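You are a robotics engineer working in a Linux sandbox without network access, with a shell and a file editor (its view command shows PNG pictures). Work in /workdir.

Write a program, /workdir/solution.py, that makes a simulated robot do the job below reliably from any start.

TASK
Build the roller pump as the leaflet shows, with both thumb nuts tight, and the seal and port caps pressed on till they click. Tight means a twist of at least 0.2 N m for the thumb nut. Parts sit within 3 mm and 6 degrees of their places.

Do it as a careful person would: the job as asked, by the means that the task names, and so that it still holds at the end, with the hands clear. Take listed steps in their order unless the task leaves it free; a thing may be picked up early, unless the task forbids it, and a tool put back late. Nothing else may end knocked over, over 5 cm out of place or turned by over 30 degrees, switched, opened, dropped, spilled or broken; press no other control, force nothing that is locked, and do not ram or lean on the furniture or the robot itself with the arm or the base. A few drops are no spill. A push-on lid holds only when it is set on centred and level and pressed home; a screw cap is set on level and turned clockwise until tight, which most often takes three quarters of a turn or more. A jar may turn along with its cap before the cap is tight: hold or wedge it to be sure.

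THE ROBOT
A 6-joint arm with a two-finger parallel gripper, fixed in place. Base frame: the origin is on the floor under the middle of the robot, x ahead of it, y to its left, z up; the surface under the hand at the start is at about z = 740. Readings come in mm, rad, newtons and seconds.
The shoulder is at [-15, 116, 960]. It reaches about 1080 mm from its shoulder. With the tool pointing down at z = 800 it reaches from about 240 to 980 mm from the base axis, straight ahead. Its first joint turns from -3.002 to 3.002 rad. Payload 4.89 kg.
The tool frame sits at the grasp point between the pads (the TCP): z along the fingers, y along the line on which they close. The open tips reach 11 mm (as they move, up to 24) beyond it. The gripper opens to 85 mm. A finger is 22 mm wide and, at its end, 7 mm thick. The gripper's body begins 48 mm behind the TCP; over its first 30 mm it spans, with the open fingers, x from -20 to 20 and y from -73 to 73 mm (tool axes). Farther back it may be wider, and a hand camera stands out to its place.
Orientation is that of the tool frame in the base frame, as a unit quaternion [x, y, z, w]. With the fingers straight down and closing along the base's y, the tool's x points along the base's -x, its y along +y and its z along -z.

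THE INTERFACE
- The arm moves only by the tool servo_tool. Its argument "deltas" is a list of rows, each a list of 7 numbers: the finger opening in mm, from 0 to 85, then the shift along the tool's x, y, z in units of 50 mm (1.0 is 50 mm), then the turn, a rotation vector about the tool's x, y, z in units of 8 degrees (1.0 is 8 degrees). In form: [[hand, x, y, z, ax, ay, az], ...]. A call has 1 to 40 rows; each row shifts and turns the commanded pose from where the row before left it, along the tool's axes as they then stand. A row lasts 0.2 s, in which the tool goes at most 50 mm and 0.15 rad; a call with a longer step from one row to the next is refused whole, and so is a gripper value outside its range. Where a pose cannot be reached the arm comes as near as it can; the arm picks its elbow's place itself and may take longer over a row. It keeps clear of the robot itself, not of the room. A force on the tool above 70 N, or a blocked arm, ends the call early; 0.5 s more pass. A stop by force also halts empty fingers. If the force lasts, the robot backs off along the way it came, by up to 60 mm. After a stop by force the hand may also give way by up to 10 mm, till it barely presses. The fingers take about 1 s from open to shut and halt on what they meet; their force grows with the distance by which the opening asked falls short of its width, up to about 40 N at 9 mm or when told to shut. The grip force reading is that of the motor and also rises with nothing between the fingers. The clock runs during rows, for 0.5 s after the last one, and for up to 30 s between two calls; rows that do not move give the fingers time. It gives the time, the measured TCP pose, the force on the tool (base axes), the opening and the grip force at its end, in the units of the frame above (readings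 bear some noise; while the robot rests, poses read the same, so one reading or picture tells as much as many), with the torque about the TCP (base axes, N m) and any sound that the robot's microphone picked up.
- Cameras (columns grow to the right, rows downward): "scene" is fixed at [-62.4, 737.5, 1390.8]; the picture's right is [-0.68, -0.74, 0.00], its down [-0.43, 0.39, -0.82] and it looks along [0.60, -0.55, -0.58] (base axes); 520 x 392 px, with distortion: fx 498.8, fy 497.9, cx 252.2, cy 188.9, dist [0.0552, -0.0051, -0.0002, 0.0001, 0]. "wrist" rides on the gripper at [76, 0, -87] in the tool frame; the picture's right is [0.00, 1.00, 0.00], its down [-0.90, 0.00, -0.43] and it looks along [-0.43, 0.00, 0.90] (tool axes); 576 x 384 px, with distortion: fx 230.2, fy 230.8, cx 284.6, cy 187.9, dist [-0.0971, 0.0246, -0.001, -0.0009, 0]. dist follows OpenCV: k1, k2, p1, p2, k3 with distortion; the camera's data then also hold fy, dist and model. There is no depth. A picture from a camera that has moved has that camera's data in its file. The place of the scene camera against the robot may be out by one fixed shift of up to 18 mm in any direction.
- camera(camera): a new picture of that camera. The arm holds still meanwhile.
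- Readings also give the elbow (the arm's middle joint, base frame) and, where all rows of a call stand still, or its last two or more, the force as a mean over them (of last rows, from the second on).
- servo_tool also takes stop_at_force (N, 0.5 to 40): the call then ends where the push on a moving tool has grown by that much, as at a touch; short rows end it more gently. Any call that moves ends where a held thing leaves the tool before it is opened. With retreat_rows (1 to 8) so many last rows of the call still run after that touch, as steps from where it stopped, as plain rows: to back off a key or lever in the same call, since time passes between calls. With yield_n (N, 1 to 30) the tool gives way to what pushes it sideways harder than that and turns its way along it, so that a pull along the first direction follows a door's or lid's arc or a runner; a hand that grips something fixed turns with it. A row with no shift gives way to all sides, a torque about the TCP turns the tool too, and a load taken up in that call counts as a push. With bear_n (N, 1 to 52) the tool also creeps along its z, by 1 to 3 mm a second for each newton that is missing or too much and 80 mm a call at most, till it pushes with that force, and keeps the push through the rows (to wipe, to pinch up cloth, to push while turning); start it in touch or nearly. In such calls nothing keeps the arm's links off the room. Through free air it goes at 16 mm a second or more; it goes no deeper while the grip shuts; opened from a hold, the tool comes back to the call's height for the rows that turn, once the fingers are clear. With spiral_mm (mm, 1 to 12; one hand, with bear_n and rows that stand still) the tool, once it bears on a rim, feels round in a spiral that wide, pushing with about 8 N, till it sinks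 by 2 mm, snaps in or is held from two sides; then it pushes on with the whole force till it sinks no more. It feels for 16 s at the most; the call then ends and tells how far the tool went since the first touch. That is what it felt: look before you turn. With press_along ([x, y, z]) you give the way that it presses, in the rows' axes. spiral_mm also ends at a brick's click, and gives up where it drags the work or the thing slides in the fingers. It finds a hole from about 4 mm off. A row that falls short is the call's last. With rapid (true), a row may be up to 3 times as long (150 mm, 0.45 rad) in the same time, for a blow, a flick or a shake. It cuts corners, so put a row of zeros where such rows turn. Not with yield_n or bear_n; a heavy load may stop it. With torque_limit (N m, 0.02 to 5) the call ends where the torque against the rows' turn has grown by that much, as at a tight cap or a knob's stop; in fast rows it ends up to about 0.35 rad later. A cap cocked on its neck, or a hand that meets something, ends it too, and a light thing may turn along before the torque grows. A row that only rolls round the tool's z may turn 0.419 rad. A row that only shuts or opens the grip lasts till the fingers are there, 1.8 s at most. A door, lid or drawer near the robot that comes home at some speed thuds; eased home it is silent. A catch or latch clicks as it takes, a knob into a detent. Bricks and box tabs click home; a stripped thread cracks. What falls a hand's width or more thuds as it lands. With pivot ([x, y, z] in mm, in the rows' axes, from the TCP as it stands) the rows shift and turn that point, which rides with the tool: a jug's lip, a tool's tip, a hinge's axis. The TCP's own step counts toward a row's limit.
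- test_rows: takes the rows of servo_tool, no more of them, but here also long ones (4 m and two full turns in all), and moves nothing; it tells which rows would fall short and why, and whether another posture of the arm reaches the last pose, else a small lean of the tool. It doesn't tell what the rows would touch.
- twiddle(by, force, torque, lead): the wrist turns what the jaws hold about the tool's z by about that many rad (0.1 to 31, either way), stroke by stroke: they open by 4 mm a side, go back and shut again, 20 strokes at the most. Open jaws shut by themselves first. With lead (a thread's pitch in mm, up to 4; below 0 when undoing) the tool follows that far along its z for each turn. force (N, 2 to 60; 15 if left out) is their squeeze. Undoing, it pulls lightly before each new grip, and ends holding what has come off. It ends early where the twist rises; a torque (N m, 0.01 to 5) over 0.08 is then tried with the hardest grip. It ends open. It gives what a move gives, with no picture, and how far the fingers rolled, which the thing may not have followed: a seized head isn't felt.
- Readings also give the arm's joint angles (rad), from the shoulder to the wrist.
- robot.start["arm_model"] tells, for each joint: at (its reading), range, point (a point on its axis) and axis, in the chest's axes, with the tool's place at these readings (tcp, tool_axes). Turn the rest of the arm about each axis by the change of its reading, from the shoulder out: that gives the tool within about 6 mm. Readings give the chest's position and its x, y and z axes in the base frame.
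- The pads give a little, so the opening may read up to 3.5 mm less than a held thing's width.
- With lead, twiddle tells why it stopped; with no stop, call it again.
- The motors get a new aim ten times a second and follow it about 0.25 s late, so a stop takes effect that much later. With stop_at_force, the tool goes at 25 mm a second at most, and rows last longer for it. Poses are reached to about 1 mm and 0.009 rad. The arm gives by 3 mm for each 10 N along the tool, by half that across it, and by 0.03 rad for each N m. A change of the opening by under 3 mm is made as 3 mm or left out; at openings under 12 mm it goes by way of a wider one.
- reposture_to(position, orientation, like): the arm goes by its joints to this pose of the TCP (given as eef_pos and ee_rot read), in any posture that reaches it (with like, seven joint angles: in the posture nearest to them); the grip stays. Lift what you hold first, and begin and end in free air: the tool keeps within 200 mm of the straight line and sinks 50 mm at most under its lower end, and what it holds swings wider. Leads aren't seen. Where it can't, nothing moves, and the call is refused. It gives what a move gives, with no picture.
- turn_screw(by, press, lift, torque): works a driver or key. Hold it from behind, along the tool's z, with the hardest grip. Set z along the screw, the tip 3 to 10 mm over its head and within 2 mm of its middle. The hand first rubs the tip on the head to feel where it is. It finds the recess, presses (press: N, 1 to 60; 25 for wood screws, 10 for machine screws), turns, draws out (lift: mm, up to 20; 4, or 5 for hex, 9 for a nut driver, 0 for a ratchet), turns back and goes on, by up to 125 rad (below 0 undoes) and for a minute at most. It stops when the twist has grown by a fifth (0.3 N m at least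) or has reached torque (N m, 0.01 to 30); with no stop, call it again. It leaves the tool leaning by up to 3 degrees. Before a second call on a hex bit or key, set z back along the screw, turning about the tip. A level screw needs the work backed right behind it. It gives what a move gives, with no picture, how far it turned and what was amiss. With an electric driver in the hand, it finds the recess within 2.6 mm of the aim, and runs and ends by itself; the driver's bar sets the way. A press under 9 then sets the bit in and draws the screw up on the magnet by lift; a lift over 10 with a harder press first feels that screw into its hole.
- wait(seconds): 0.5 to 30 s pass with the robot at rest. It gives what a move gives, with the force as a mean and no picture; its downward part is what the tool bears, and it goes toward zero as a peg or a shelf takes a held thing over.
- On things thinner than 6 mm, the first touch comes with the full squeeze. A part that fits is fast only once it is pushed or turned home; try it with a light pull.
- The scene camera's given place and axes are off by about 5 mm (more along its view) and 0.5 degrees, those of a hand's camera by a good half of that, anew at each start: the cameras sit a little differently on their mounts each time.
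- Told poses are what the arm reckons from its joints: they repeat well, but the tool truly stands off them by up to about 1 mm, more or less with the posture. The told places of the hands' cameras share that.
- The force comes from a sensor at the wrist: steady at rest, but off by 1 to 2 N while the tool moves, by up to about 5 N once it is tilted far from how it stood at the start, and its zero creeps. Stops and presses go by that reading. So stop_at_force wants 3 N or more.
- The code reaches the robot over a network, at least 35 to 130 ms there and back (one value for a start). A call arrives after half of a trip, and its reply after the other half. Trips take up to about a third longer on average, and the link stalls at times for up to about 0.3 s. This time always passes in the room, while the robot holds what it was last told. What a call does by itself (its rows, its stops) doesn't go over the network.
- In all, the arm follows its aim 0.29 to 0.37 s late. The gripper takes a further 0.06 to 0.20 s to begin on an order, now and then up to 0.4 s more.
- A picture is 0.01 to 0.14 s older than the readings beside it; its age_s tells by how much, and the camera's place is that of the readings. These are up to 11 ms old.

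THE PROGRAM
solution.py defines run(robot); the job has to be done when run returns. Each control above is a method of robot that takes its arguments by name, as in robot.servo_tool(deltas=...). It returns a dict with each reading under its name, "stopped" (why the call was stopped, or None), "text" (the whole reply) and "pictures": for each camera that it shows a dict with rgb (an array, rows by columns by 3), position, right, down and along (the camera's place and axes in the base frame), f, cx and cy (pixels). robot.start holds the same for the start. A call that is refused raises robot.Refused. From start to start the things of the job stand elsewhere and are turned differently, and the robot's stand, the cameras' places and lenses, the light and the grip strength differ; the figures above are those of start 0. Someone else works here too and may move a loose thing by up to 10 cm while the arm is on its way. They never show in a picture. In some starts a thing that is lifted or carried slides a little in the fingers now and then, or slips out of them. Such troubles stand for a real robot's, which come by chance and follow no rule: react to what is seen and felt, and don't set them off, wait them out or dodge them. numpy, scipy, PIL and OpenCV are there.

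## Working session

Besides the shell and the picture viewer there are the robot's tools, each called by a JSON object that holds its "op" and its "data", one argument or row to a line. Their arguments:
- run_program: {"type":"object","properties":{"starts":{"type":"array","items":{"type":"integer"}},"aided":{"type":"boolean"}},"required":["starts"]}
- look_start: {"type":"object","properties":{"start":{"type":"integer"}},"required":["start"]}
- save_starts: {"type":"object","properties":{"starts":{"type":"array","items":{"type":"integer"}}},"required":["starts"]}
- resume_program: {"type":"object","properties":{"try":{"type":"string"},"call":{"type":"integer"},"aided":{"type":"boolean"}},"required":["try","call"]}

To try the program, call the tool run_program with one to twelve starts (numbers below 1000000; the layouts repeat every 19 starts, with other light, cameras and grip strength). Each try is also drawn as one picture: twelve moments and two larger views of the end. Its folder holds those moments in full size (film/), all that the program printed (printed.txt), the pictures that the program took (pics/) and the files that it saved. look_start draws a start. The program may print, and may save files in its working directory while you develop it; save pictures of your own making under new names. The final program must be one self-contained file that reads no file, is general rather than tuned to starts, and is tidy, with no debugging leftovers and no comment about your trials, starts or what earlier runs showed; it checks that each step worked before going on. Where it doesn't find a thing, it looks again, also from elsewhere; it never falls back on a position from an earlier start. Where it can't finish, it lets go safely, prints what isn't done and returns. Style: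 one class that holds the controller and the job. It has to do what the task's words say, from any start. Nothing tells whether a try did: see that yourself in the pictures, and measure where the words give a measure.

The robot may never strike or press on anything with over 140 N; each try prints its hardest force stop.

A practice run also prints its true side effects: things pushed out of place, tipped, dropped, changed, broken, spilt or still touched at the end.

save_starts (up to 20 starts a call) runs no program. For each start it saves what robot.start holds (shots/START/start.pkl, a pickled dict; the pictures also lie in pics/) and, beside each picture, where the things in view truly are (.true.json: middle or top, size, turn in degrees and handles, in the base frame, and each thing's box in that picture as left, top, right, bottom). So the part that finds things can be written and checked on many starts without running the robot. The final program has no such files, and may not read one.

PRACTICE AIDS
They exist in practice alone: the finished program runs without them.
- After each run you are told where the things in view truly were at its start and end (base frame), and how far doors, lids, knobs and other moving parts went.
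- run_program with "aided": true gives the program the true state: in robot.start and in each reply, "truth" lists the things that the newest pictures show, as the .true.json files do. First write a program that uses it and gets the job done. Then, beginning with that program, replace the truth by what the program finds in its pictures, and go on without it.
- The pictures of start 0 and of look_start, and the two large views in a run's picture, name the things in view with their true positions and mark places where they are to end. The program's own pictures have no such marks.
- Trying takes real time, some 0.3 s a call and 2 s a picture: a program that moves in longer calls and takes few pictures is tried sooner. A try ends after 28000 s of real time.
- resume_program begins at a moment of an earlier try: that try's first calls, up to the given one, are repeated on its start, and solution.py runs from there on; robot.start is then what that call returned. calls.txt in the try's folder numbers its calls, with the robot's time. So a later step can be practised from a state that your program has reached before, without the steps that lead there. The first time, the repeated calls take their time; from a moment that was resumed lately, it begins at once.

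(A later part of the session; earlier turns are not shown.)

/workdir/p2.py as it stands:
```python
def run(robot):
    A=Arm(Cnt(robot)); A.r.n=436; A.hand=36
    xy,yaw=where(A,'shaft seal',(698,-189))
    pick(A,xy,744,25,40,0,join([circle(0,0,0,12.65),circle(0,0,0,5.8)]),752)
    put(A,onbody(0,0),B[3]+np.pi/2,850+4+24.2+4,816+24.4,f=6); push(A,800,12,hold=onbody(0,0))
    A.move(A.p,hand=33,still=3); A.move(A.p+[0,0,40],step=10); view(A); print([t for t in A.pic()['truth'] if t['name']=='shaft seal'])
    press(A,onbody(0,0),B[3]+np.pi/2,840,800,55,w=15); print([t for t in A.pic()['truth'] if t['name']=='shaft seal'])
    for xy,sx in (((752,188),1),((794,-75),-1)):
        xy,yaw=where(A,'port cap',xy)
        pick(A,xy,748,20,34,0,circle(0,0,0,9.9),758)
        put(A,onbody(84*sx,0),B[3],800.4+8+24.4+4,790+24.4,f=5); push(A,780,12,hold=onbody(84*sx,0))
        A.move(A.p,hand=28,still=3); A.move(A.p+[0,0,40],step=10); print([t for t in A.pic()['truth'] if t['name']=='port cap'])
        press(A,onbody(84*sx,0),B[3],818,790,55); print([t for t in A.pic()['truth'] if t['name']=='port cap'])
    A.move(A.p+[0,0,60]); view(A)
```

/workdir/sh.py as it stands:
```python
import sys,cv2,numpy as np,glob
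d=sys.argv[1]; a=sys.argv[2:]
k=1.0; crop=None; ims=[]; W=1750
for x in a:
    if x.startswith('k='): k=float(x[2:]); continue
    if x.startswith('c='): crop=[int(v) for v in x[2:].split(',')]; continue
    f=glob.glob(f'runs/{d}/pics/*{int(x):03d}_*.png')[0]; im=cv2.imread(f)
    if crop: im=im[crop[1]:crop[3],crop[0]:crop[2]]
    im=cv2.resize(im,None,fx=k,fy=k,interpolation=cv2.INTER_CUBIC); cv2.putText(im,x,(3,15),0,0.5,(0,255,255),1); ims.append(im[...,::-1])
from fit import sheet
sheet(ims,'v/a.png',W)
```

View /workdir/v/a.png

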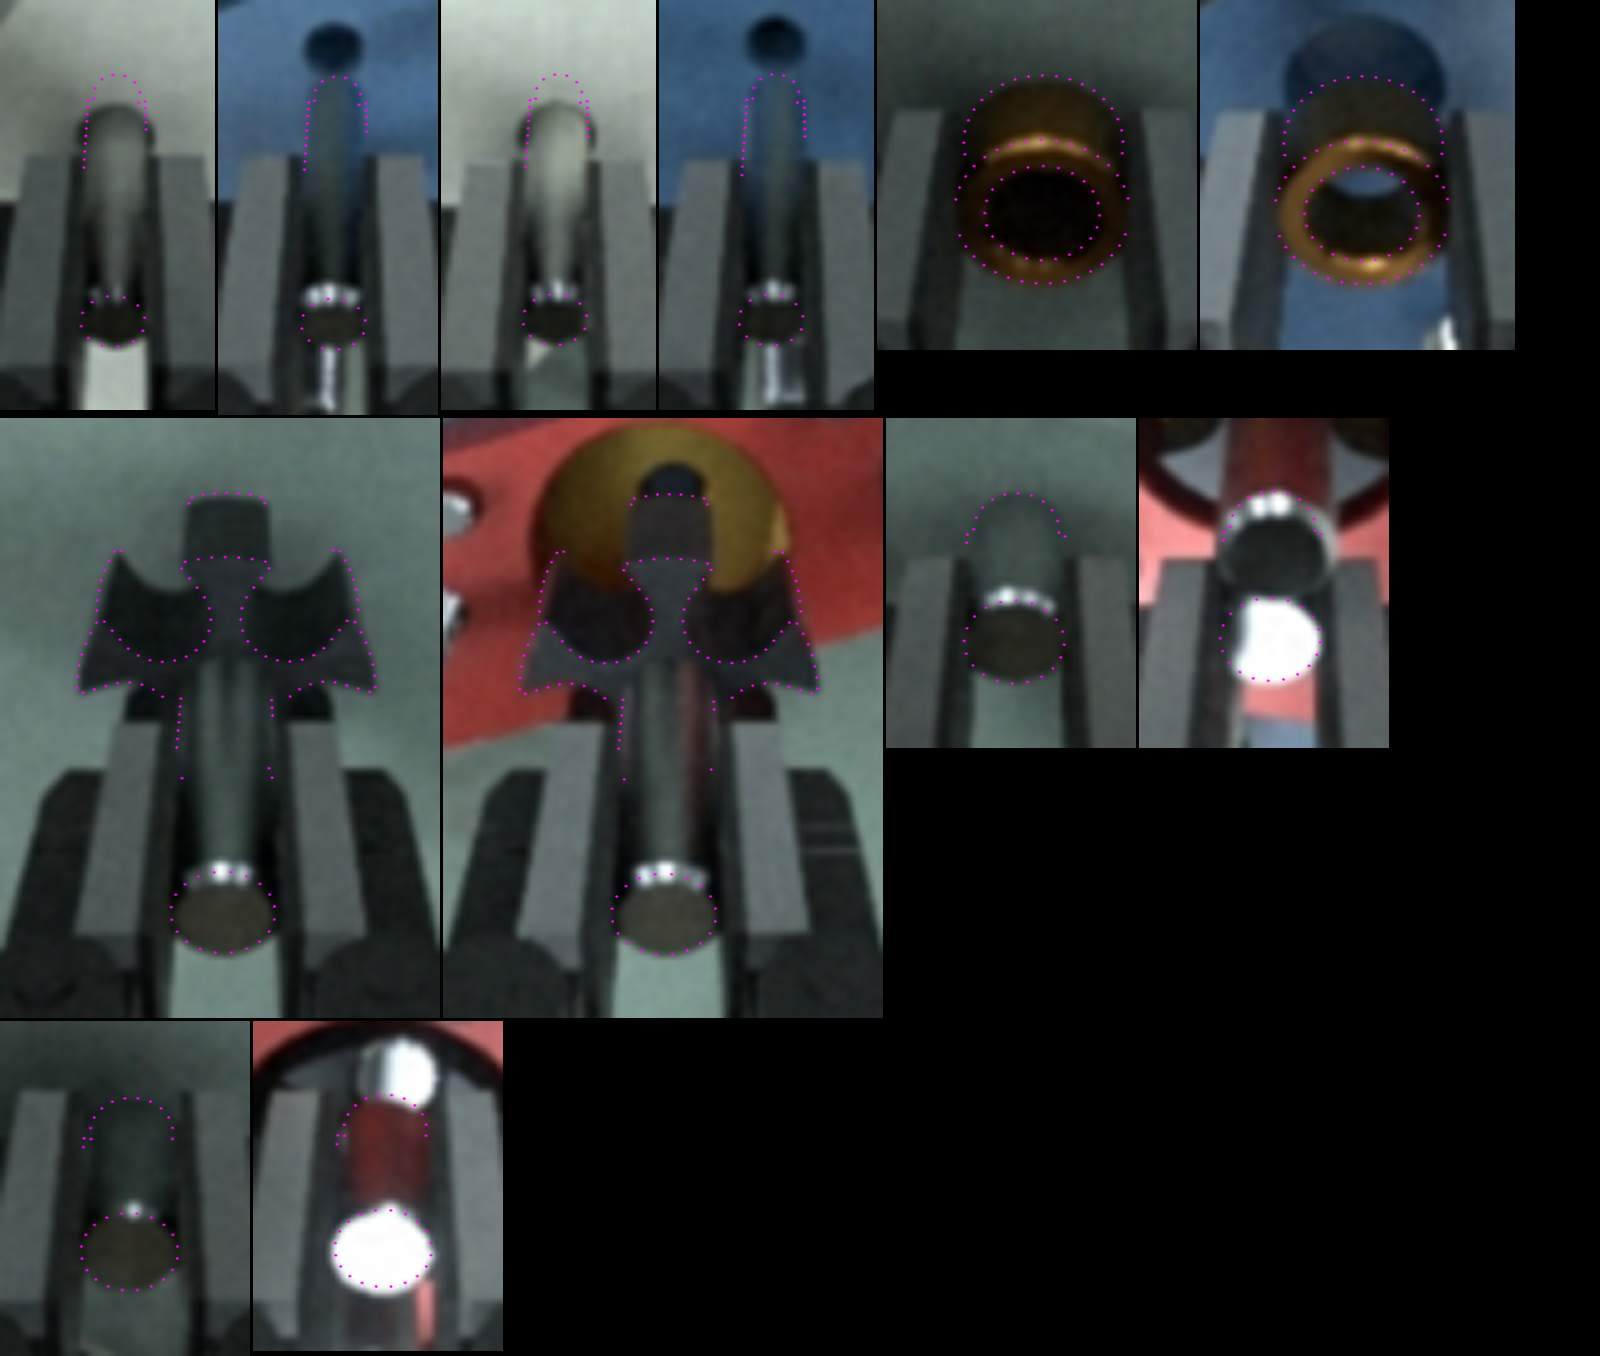

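```bash
cd /workdir && ls v runs runs/00[1-6]*/pics | head -120; grep -n "heard" -r runs/017_start0/printed.txt | head -3; grep -n "heard" pb.py p2.py lib.py | head
```

```text
runs:
002_start0
003_start0
004_start0
005_start0
006_start0
006_start1
006_start2
006_start3
006_start4
006_start5
006_start6
006_start7
006_start8
006_start9
007_start0
008_start1
008_start2
008_start3
008_start4
008_start5
008_start6
008_start7
008_start8
008_start9
009_start10
009_start11
009_start12
009_start13
009_start14
009_start15
009_start16
009_start17
009_start18
010_start0
011_start0
012_start0
013_start0
014_start0
015_start0
016_start0
017_start0
018_start0
019_start0

runs/002_start0/pics:
000_scene.json
000_scene.png
000_wrist.json
000_wrist.png

runs/003_start0/pics:
000_scene.json
000_scene.png
000_wrist.json
000_wrist.png
003_wrist.json
003_wrist.png
006_wrist.json
006_wrist.png
008_wrist.json
008_wrist.png
009_scene.json
009_scene.png

runs/004_start0/pics:
000_scene.json
000_scene.png
000_wrist.json
000_wrist.png
003_wrist.json
003_wrist.png
006_wrist.json
006_wrist.png
008_wrist.json
008_wrist.png
010_wrist.json
010_wrist.png
013_wrist.json
013_wrist.png
015_wrist.json
015_wrist.png
017_wrist.json
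017_wrist.png
019_wrist.json
019_wrist.png
022_wrist.json
022_wrist.png
024_wrist.json
024_wrist.png
026_wrist.json
026_wrist.png
028_wrist.json
028_wrist.png
032_wrist.json
032_wrist.png
034_wrist.json
034_wrist.png
037_wrist.json
037_wrist.png
039_wrist.json
039_wrist.png
041_wrist.json
041_wrist.png
044_wrist.json
044_wrist.png
046_wrist.json
046_wrist.png
048_wrist.json
048_wrist.png
050_wrist.json
050_wrist.png
053_wrist.json
053_wrist.png
055_wrist.json
055_wrist.png
057_wrist.json
057_wrist.png
060_wrist.json
060_wrist.png
6:[480] push 832.6:7(1) 832.5:13(2) 832.4:20(4) 831.6:25(3)['heard: snap'] 831.6:31(4) 831.6:37(5) 831.5:43(6) 831.5:49(5) 831.5:55(7)
13:[526] push 804.7:7(0) 804.5:14(2) 803.2:18(4)['heard: snap'] 803.1:24(6) 803.1:30(5) 803.0:37(5) 803.0:43(5) 802.9:50(5) 802.9:56(6)
20:[577] push 804.7:7(1) 803.9:14(2) 803.3:19(3)['heard: snap'] 803.2:25(2) 803.1:29(3) 803.1:35(3) 803.0:42(5) 803.0:47(4) 802.9:54(6) 802.9:60(5)
```

```bash
cd /workdir && ls runs/005_start0/pics | grep png | tr '\n' ' '; python3 sh.py 005_start0 $(ls runs/005_start0/pics | grep wrist.png | cut -c1-3 | sed -n '2,13p' | tr '\n' ' ') k=0.75
```

```text
000_scene.png 000_wrist.png 034_wrist.png 040_wrist.png 046_wrist.png 052_wrist.png 058_wrist.png 064_wrist.png 070_wrist.png 076_wrist.png 082_wrist.png 090_wrist.png 092_wrist.png 094_wrist.png 096_wrist.png 099_wrist.png 101_wrist.png 103_wrist.png 106_wrist.png 108_wrist.png 111_wrist.png 113_wrist.png 115_wrist.png 118_wrist.png 120_wrist.png 122_wrist.png 125_wrist.png 127_wrist.png 129_scene.png 
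```

View /workdir/v/a.png

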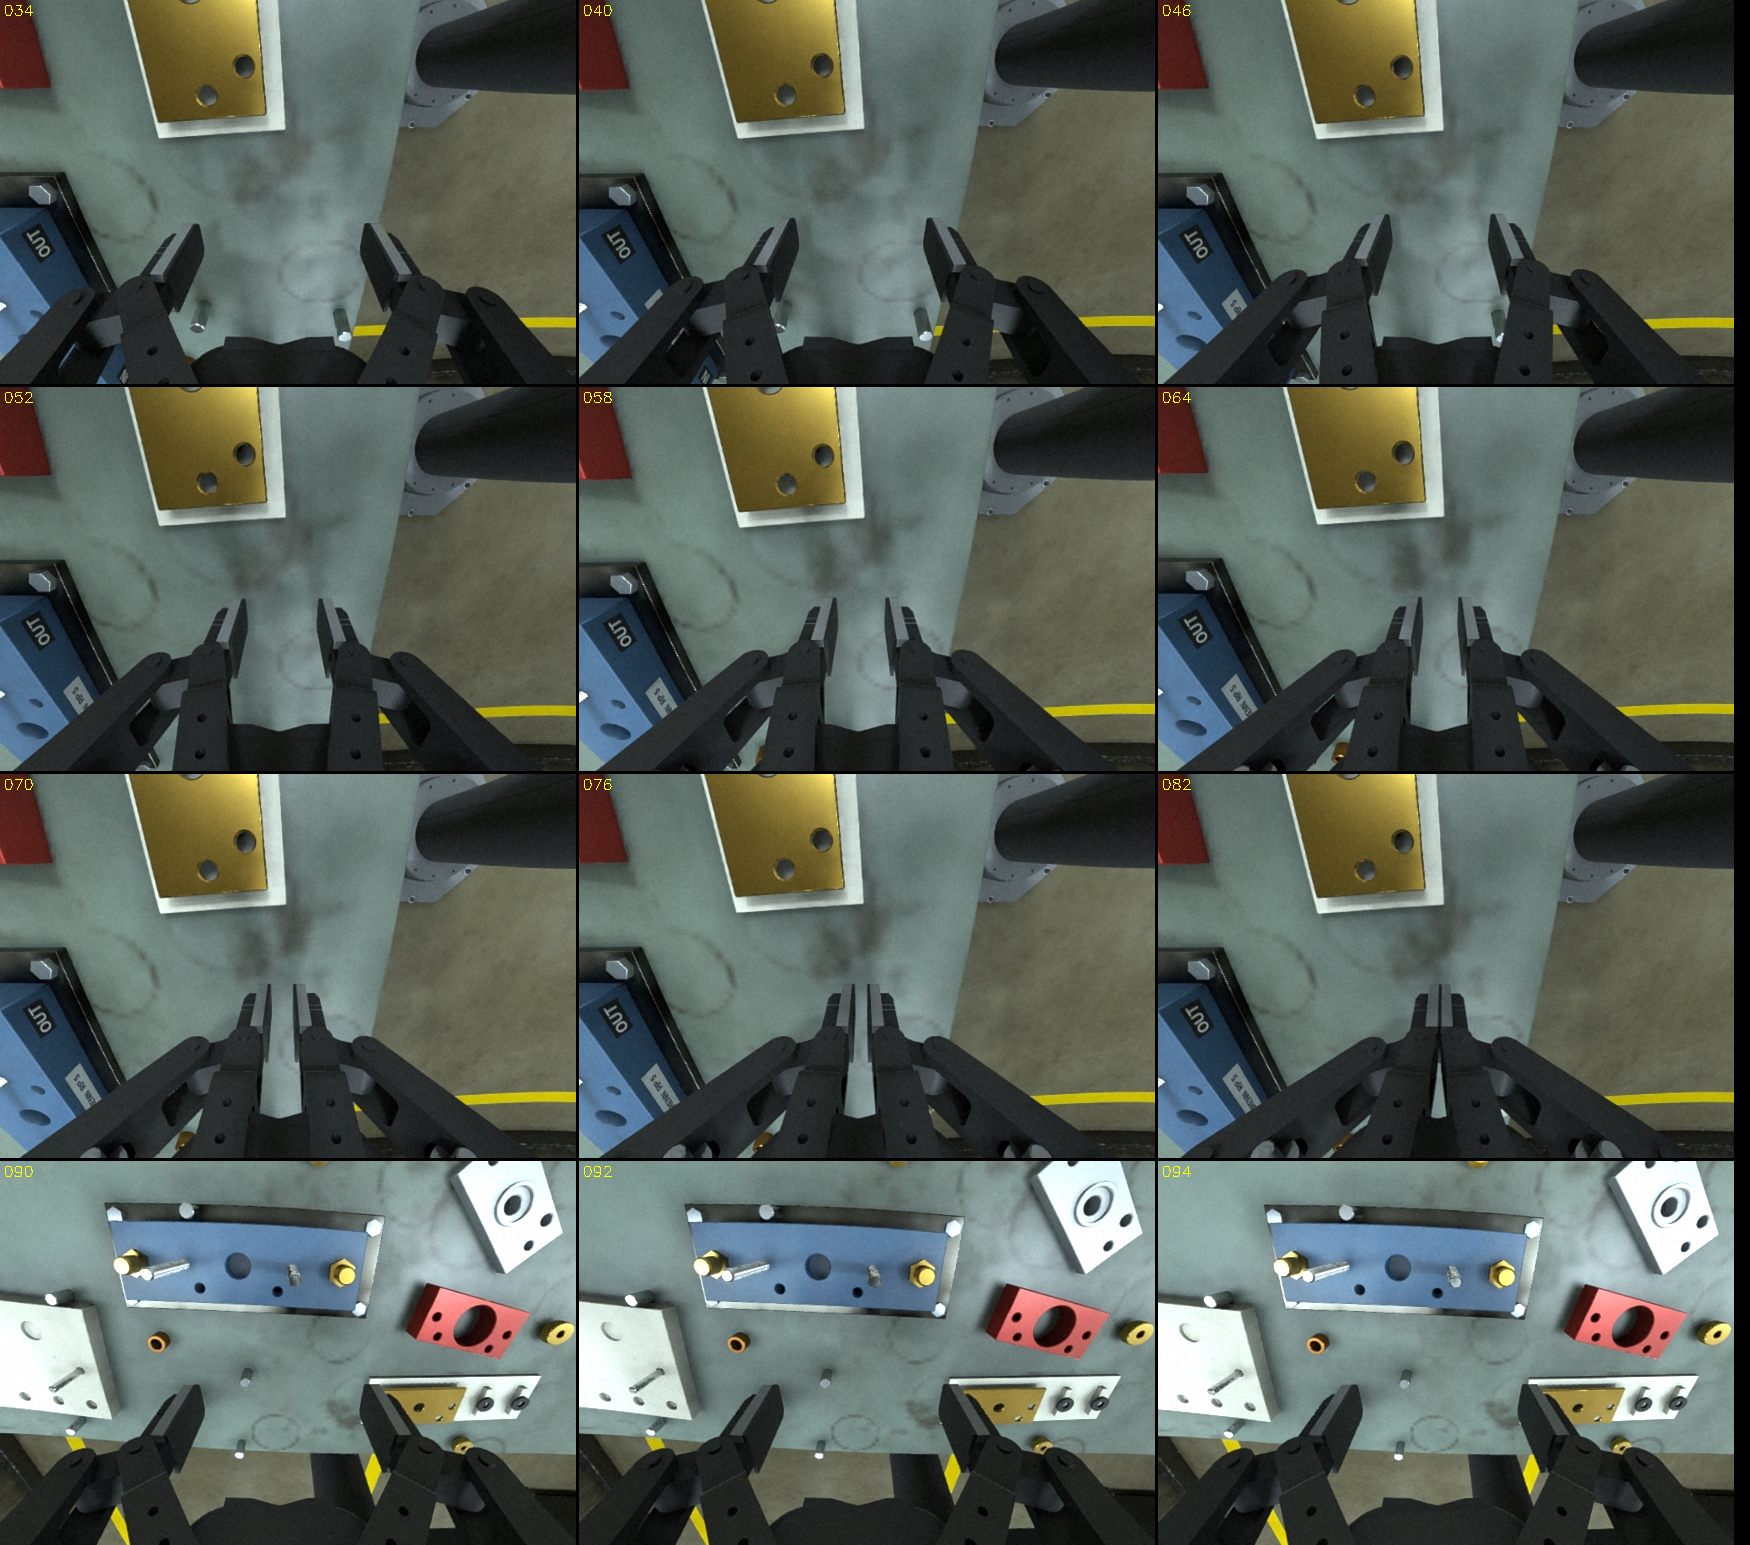

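```bash
cd /workdir && python3 sh.py 004_start0 $(ls runs/004_start0/pics | grep wrist.png | cut -c1-3 | sed -n '2,25p' | tr '\n' ' ') k=0.37
```

```text
(no output)
```

View /workdir/v/a.png

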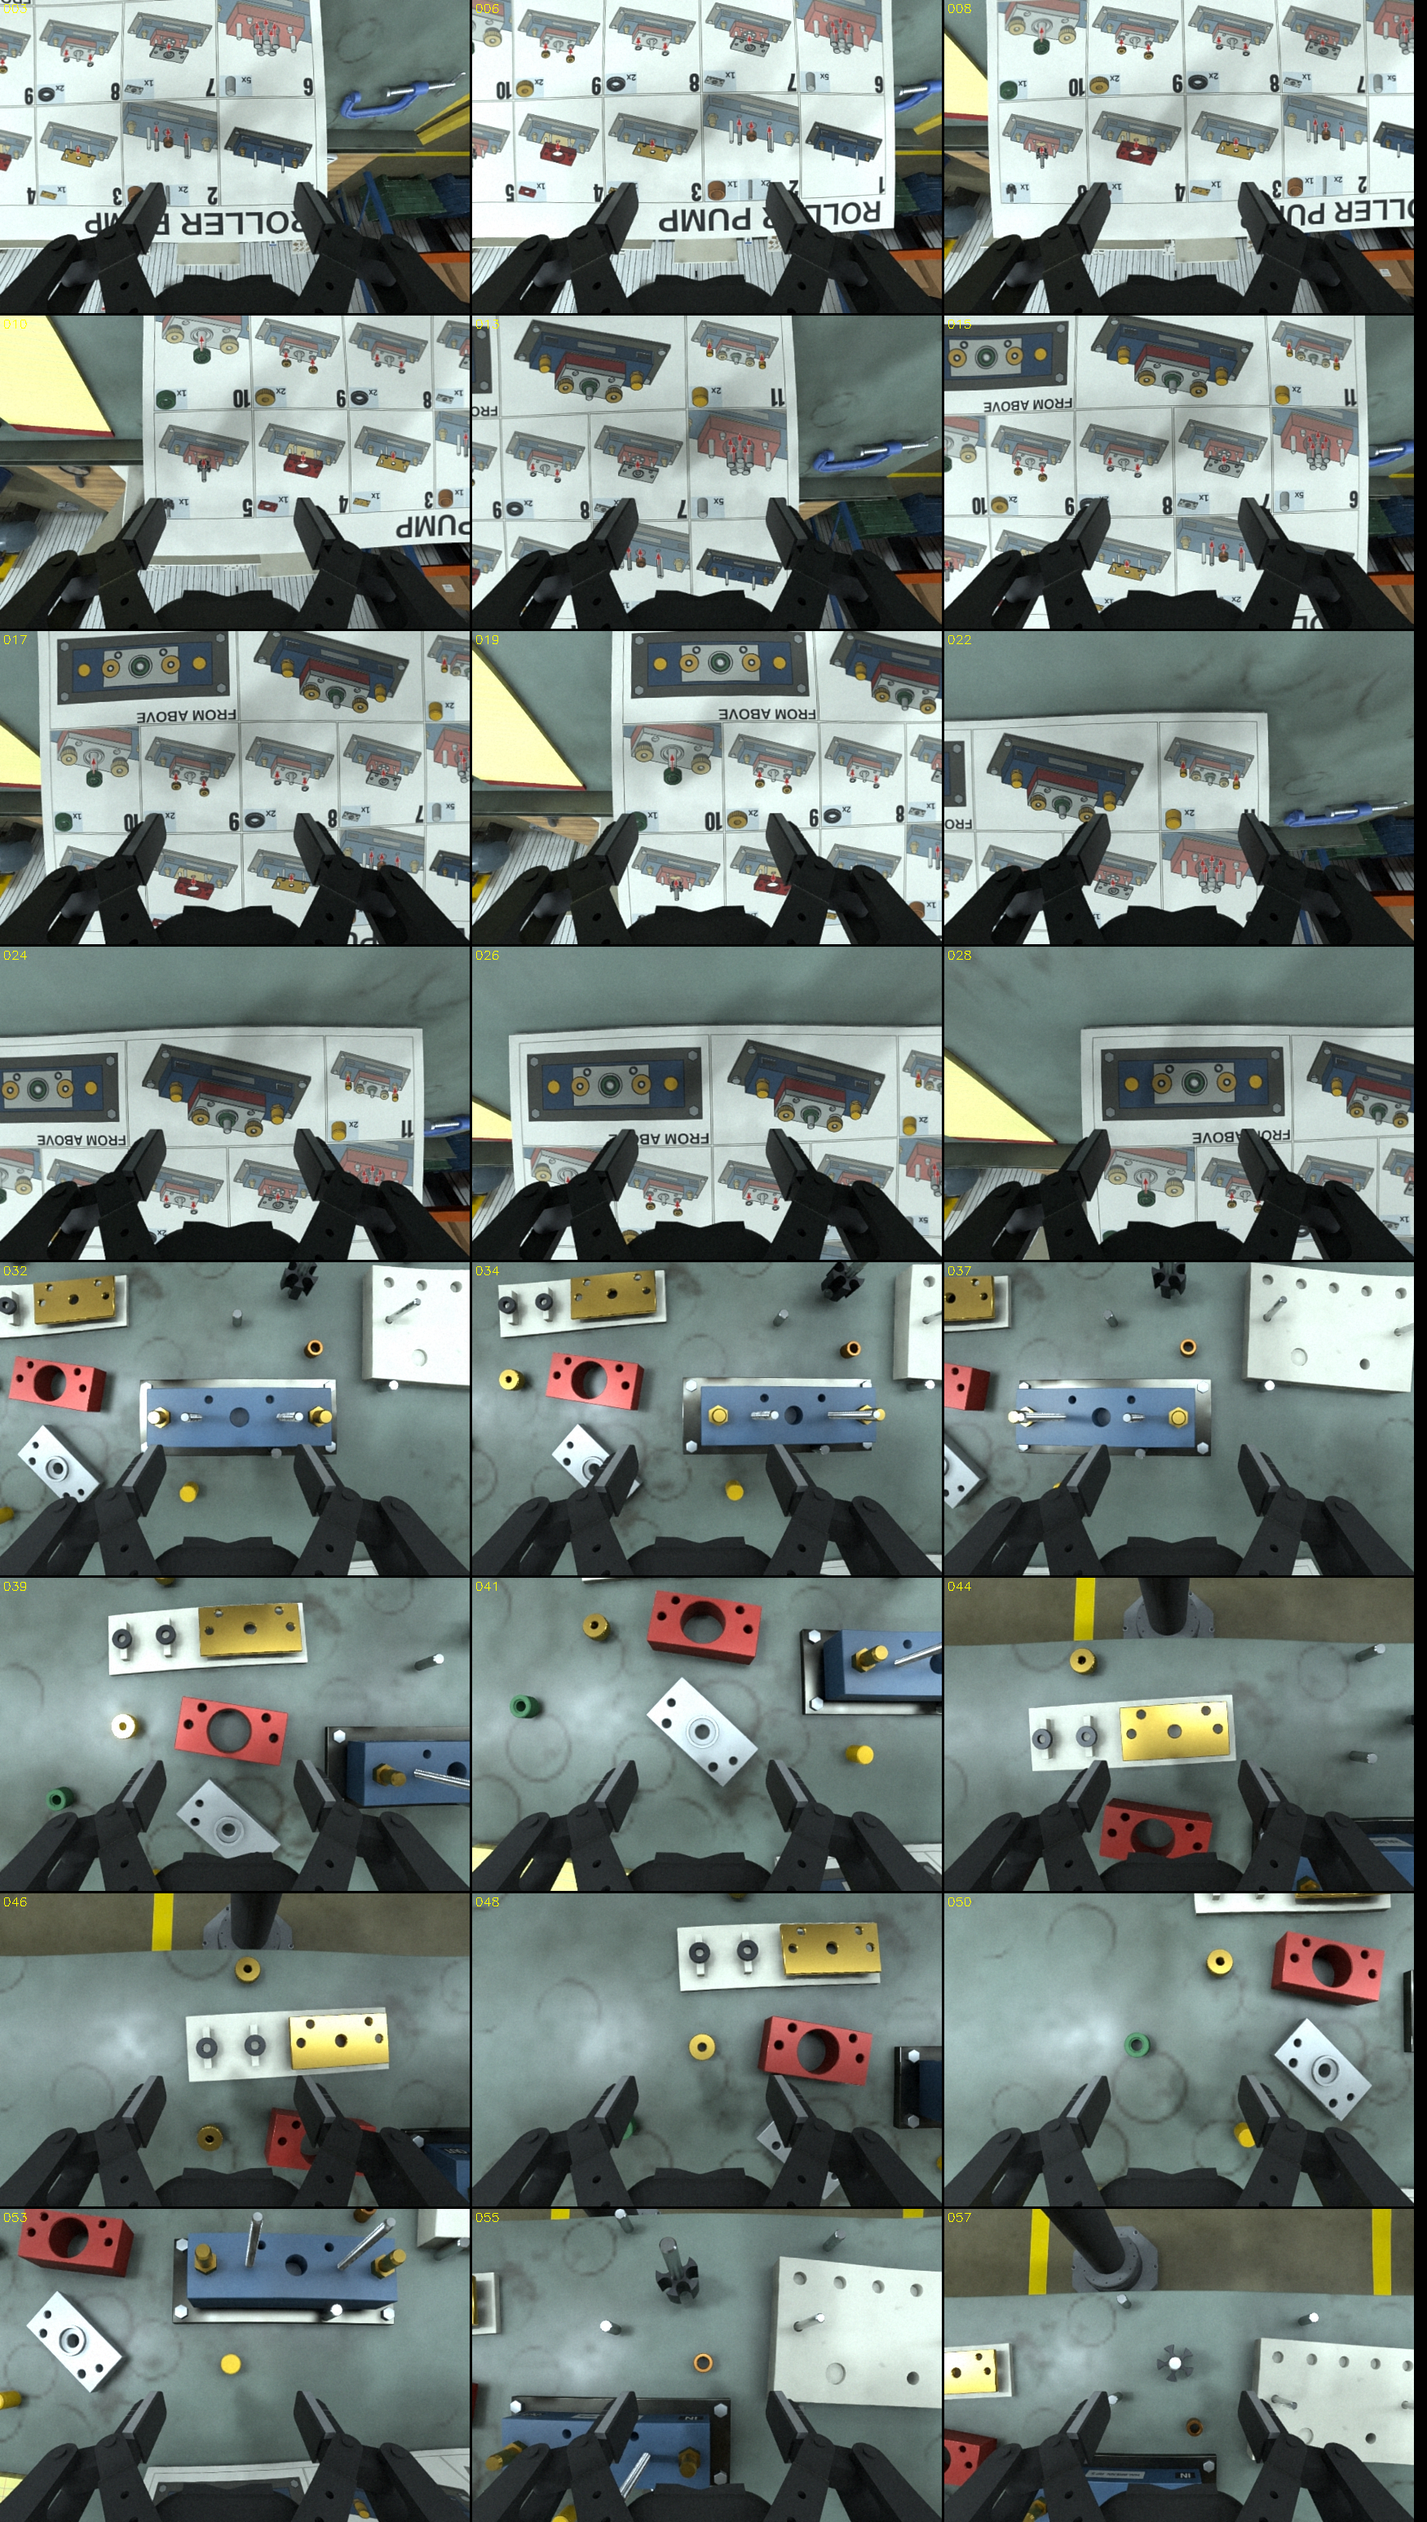

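```bash
cd /workdir && cat > x.py <<'EOF'
import cv2,numpy as np
a=cv2.imread('runs/004_start0/pics/013_wrist.png')[105:235,255:405]
b=cv2.imread('runs/004_start0/pics/013_wrist.png')[115:245,140:290]
cv2.imwrite('v/a.png',np.hstack([cv2.resize(x[::-1,::-1],None,fx=5,fy=5,interpolation=cv2.INTER_CUBIC) for x in (a,b)]))
EOF
python3 x.py
```

```text
(no output)
```

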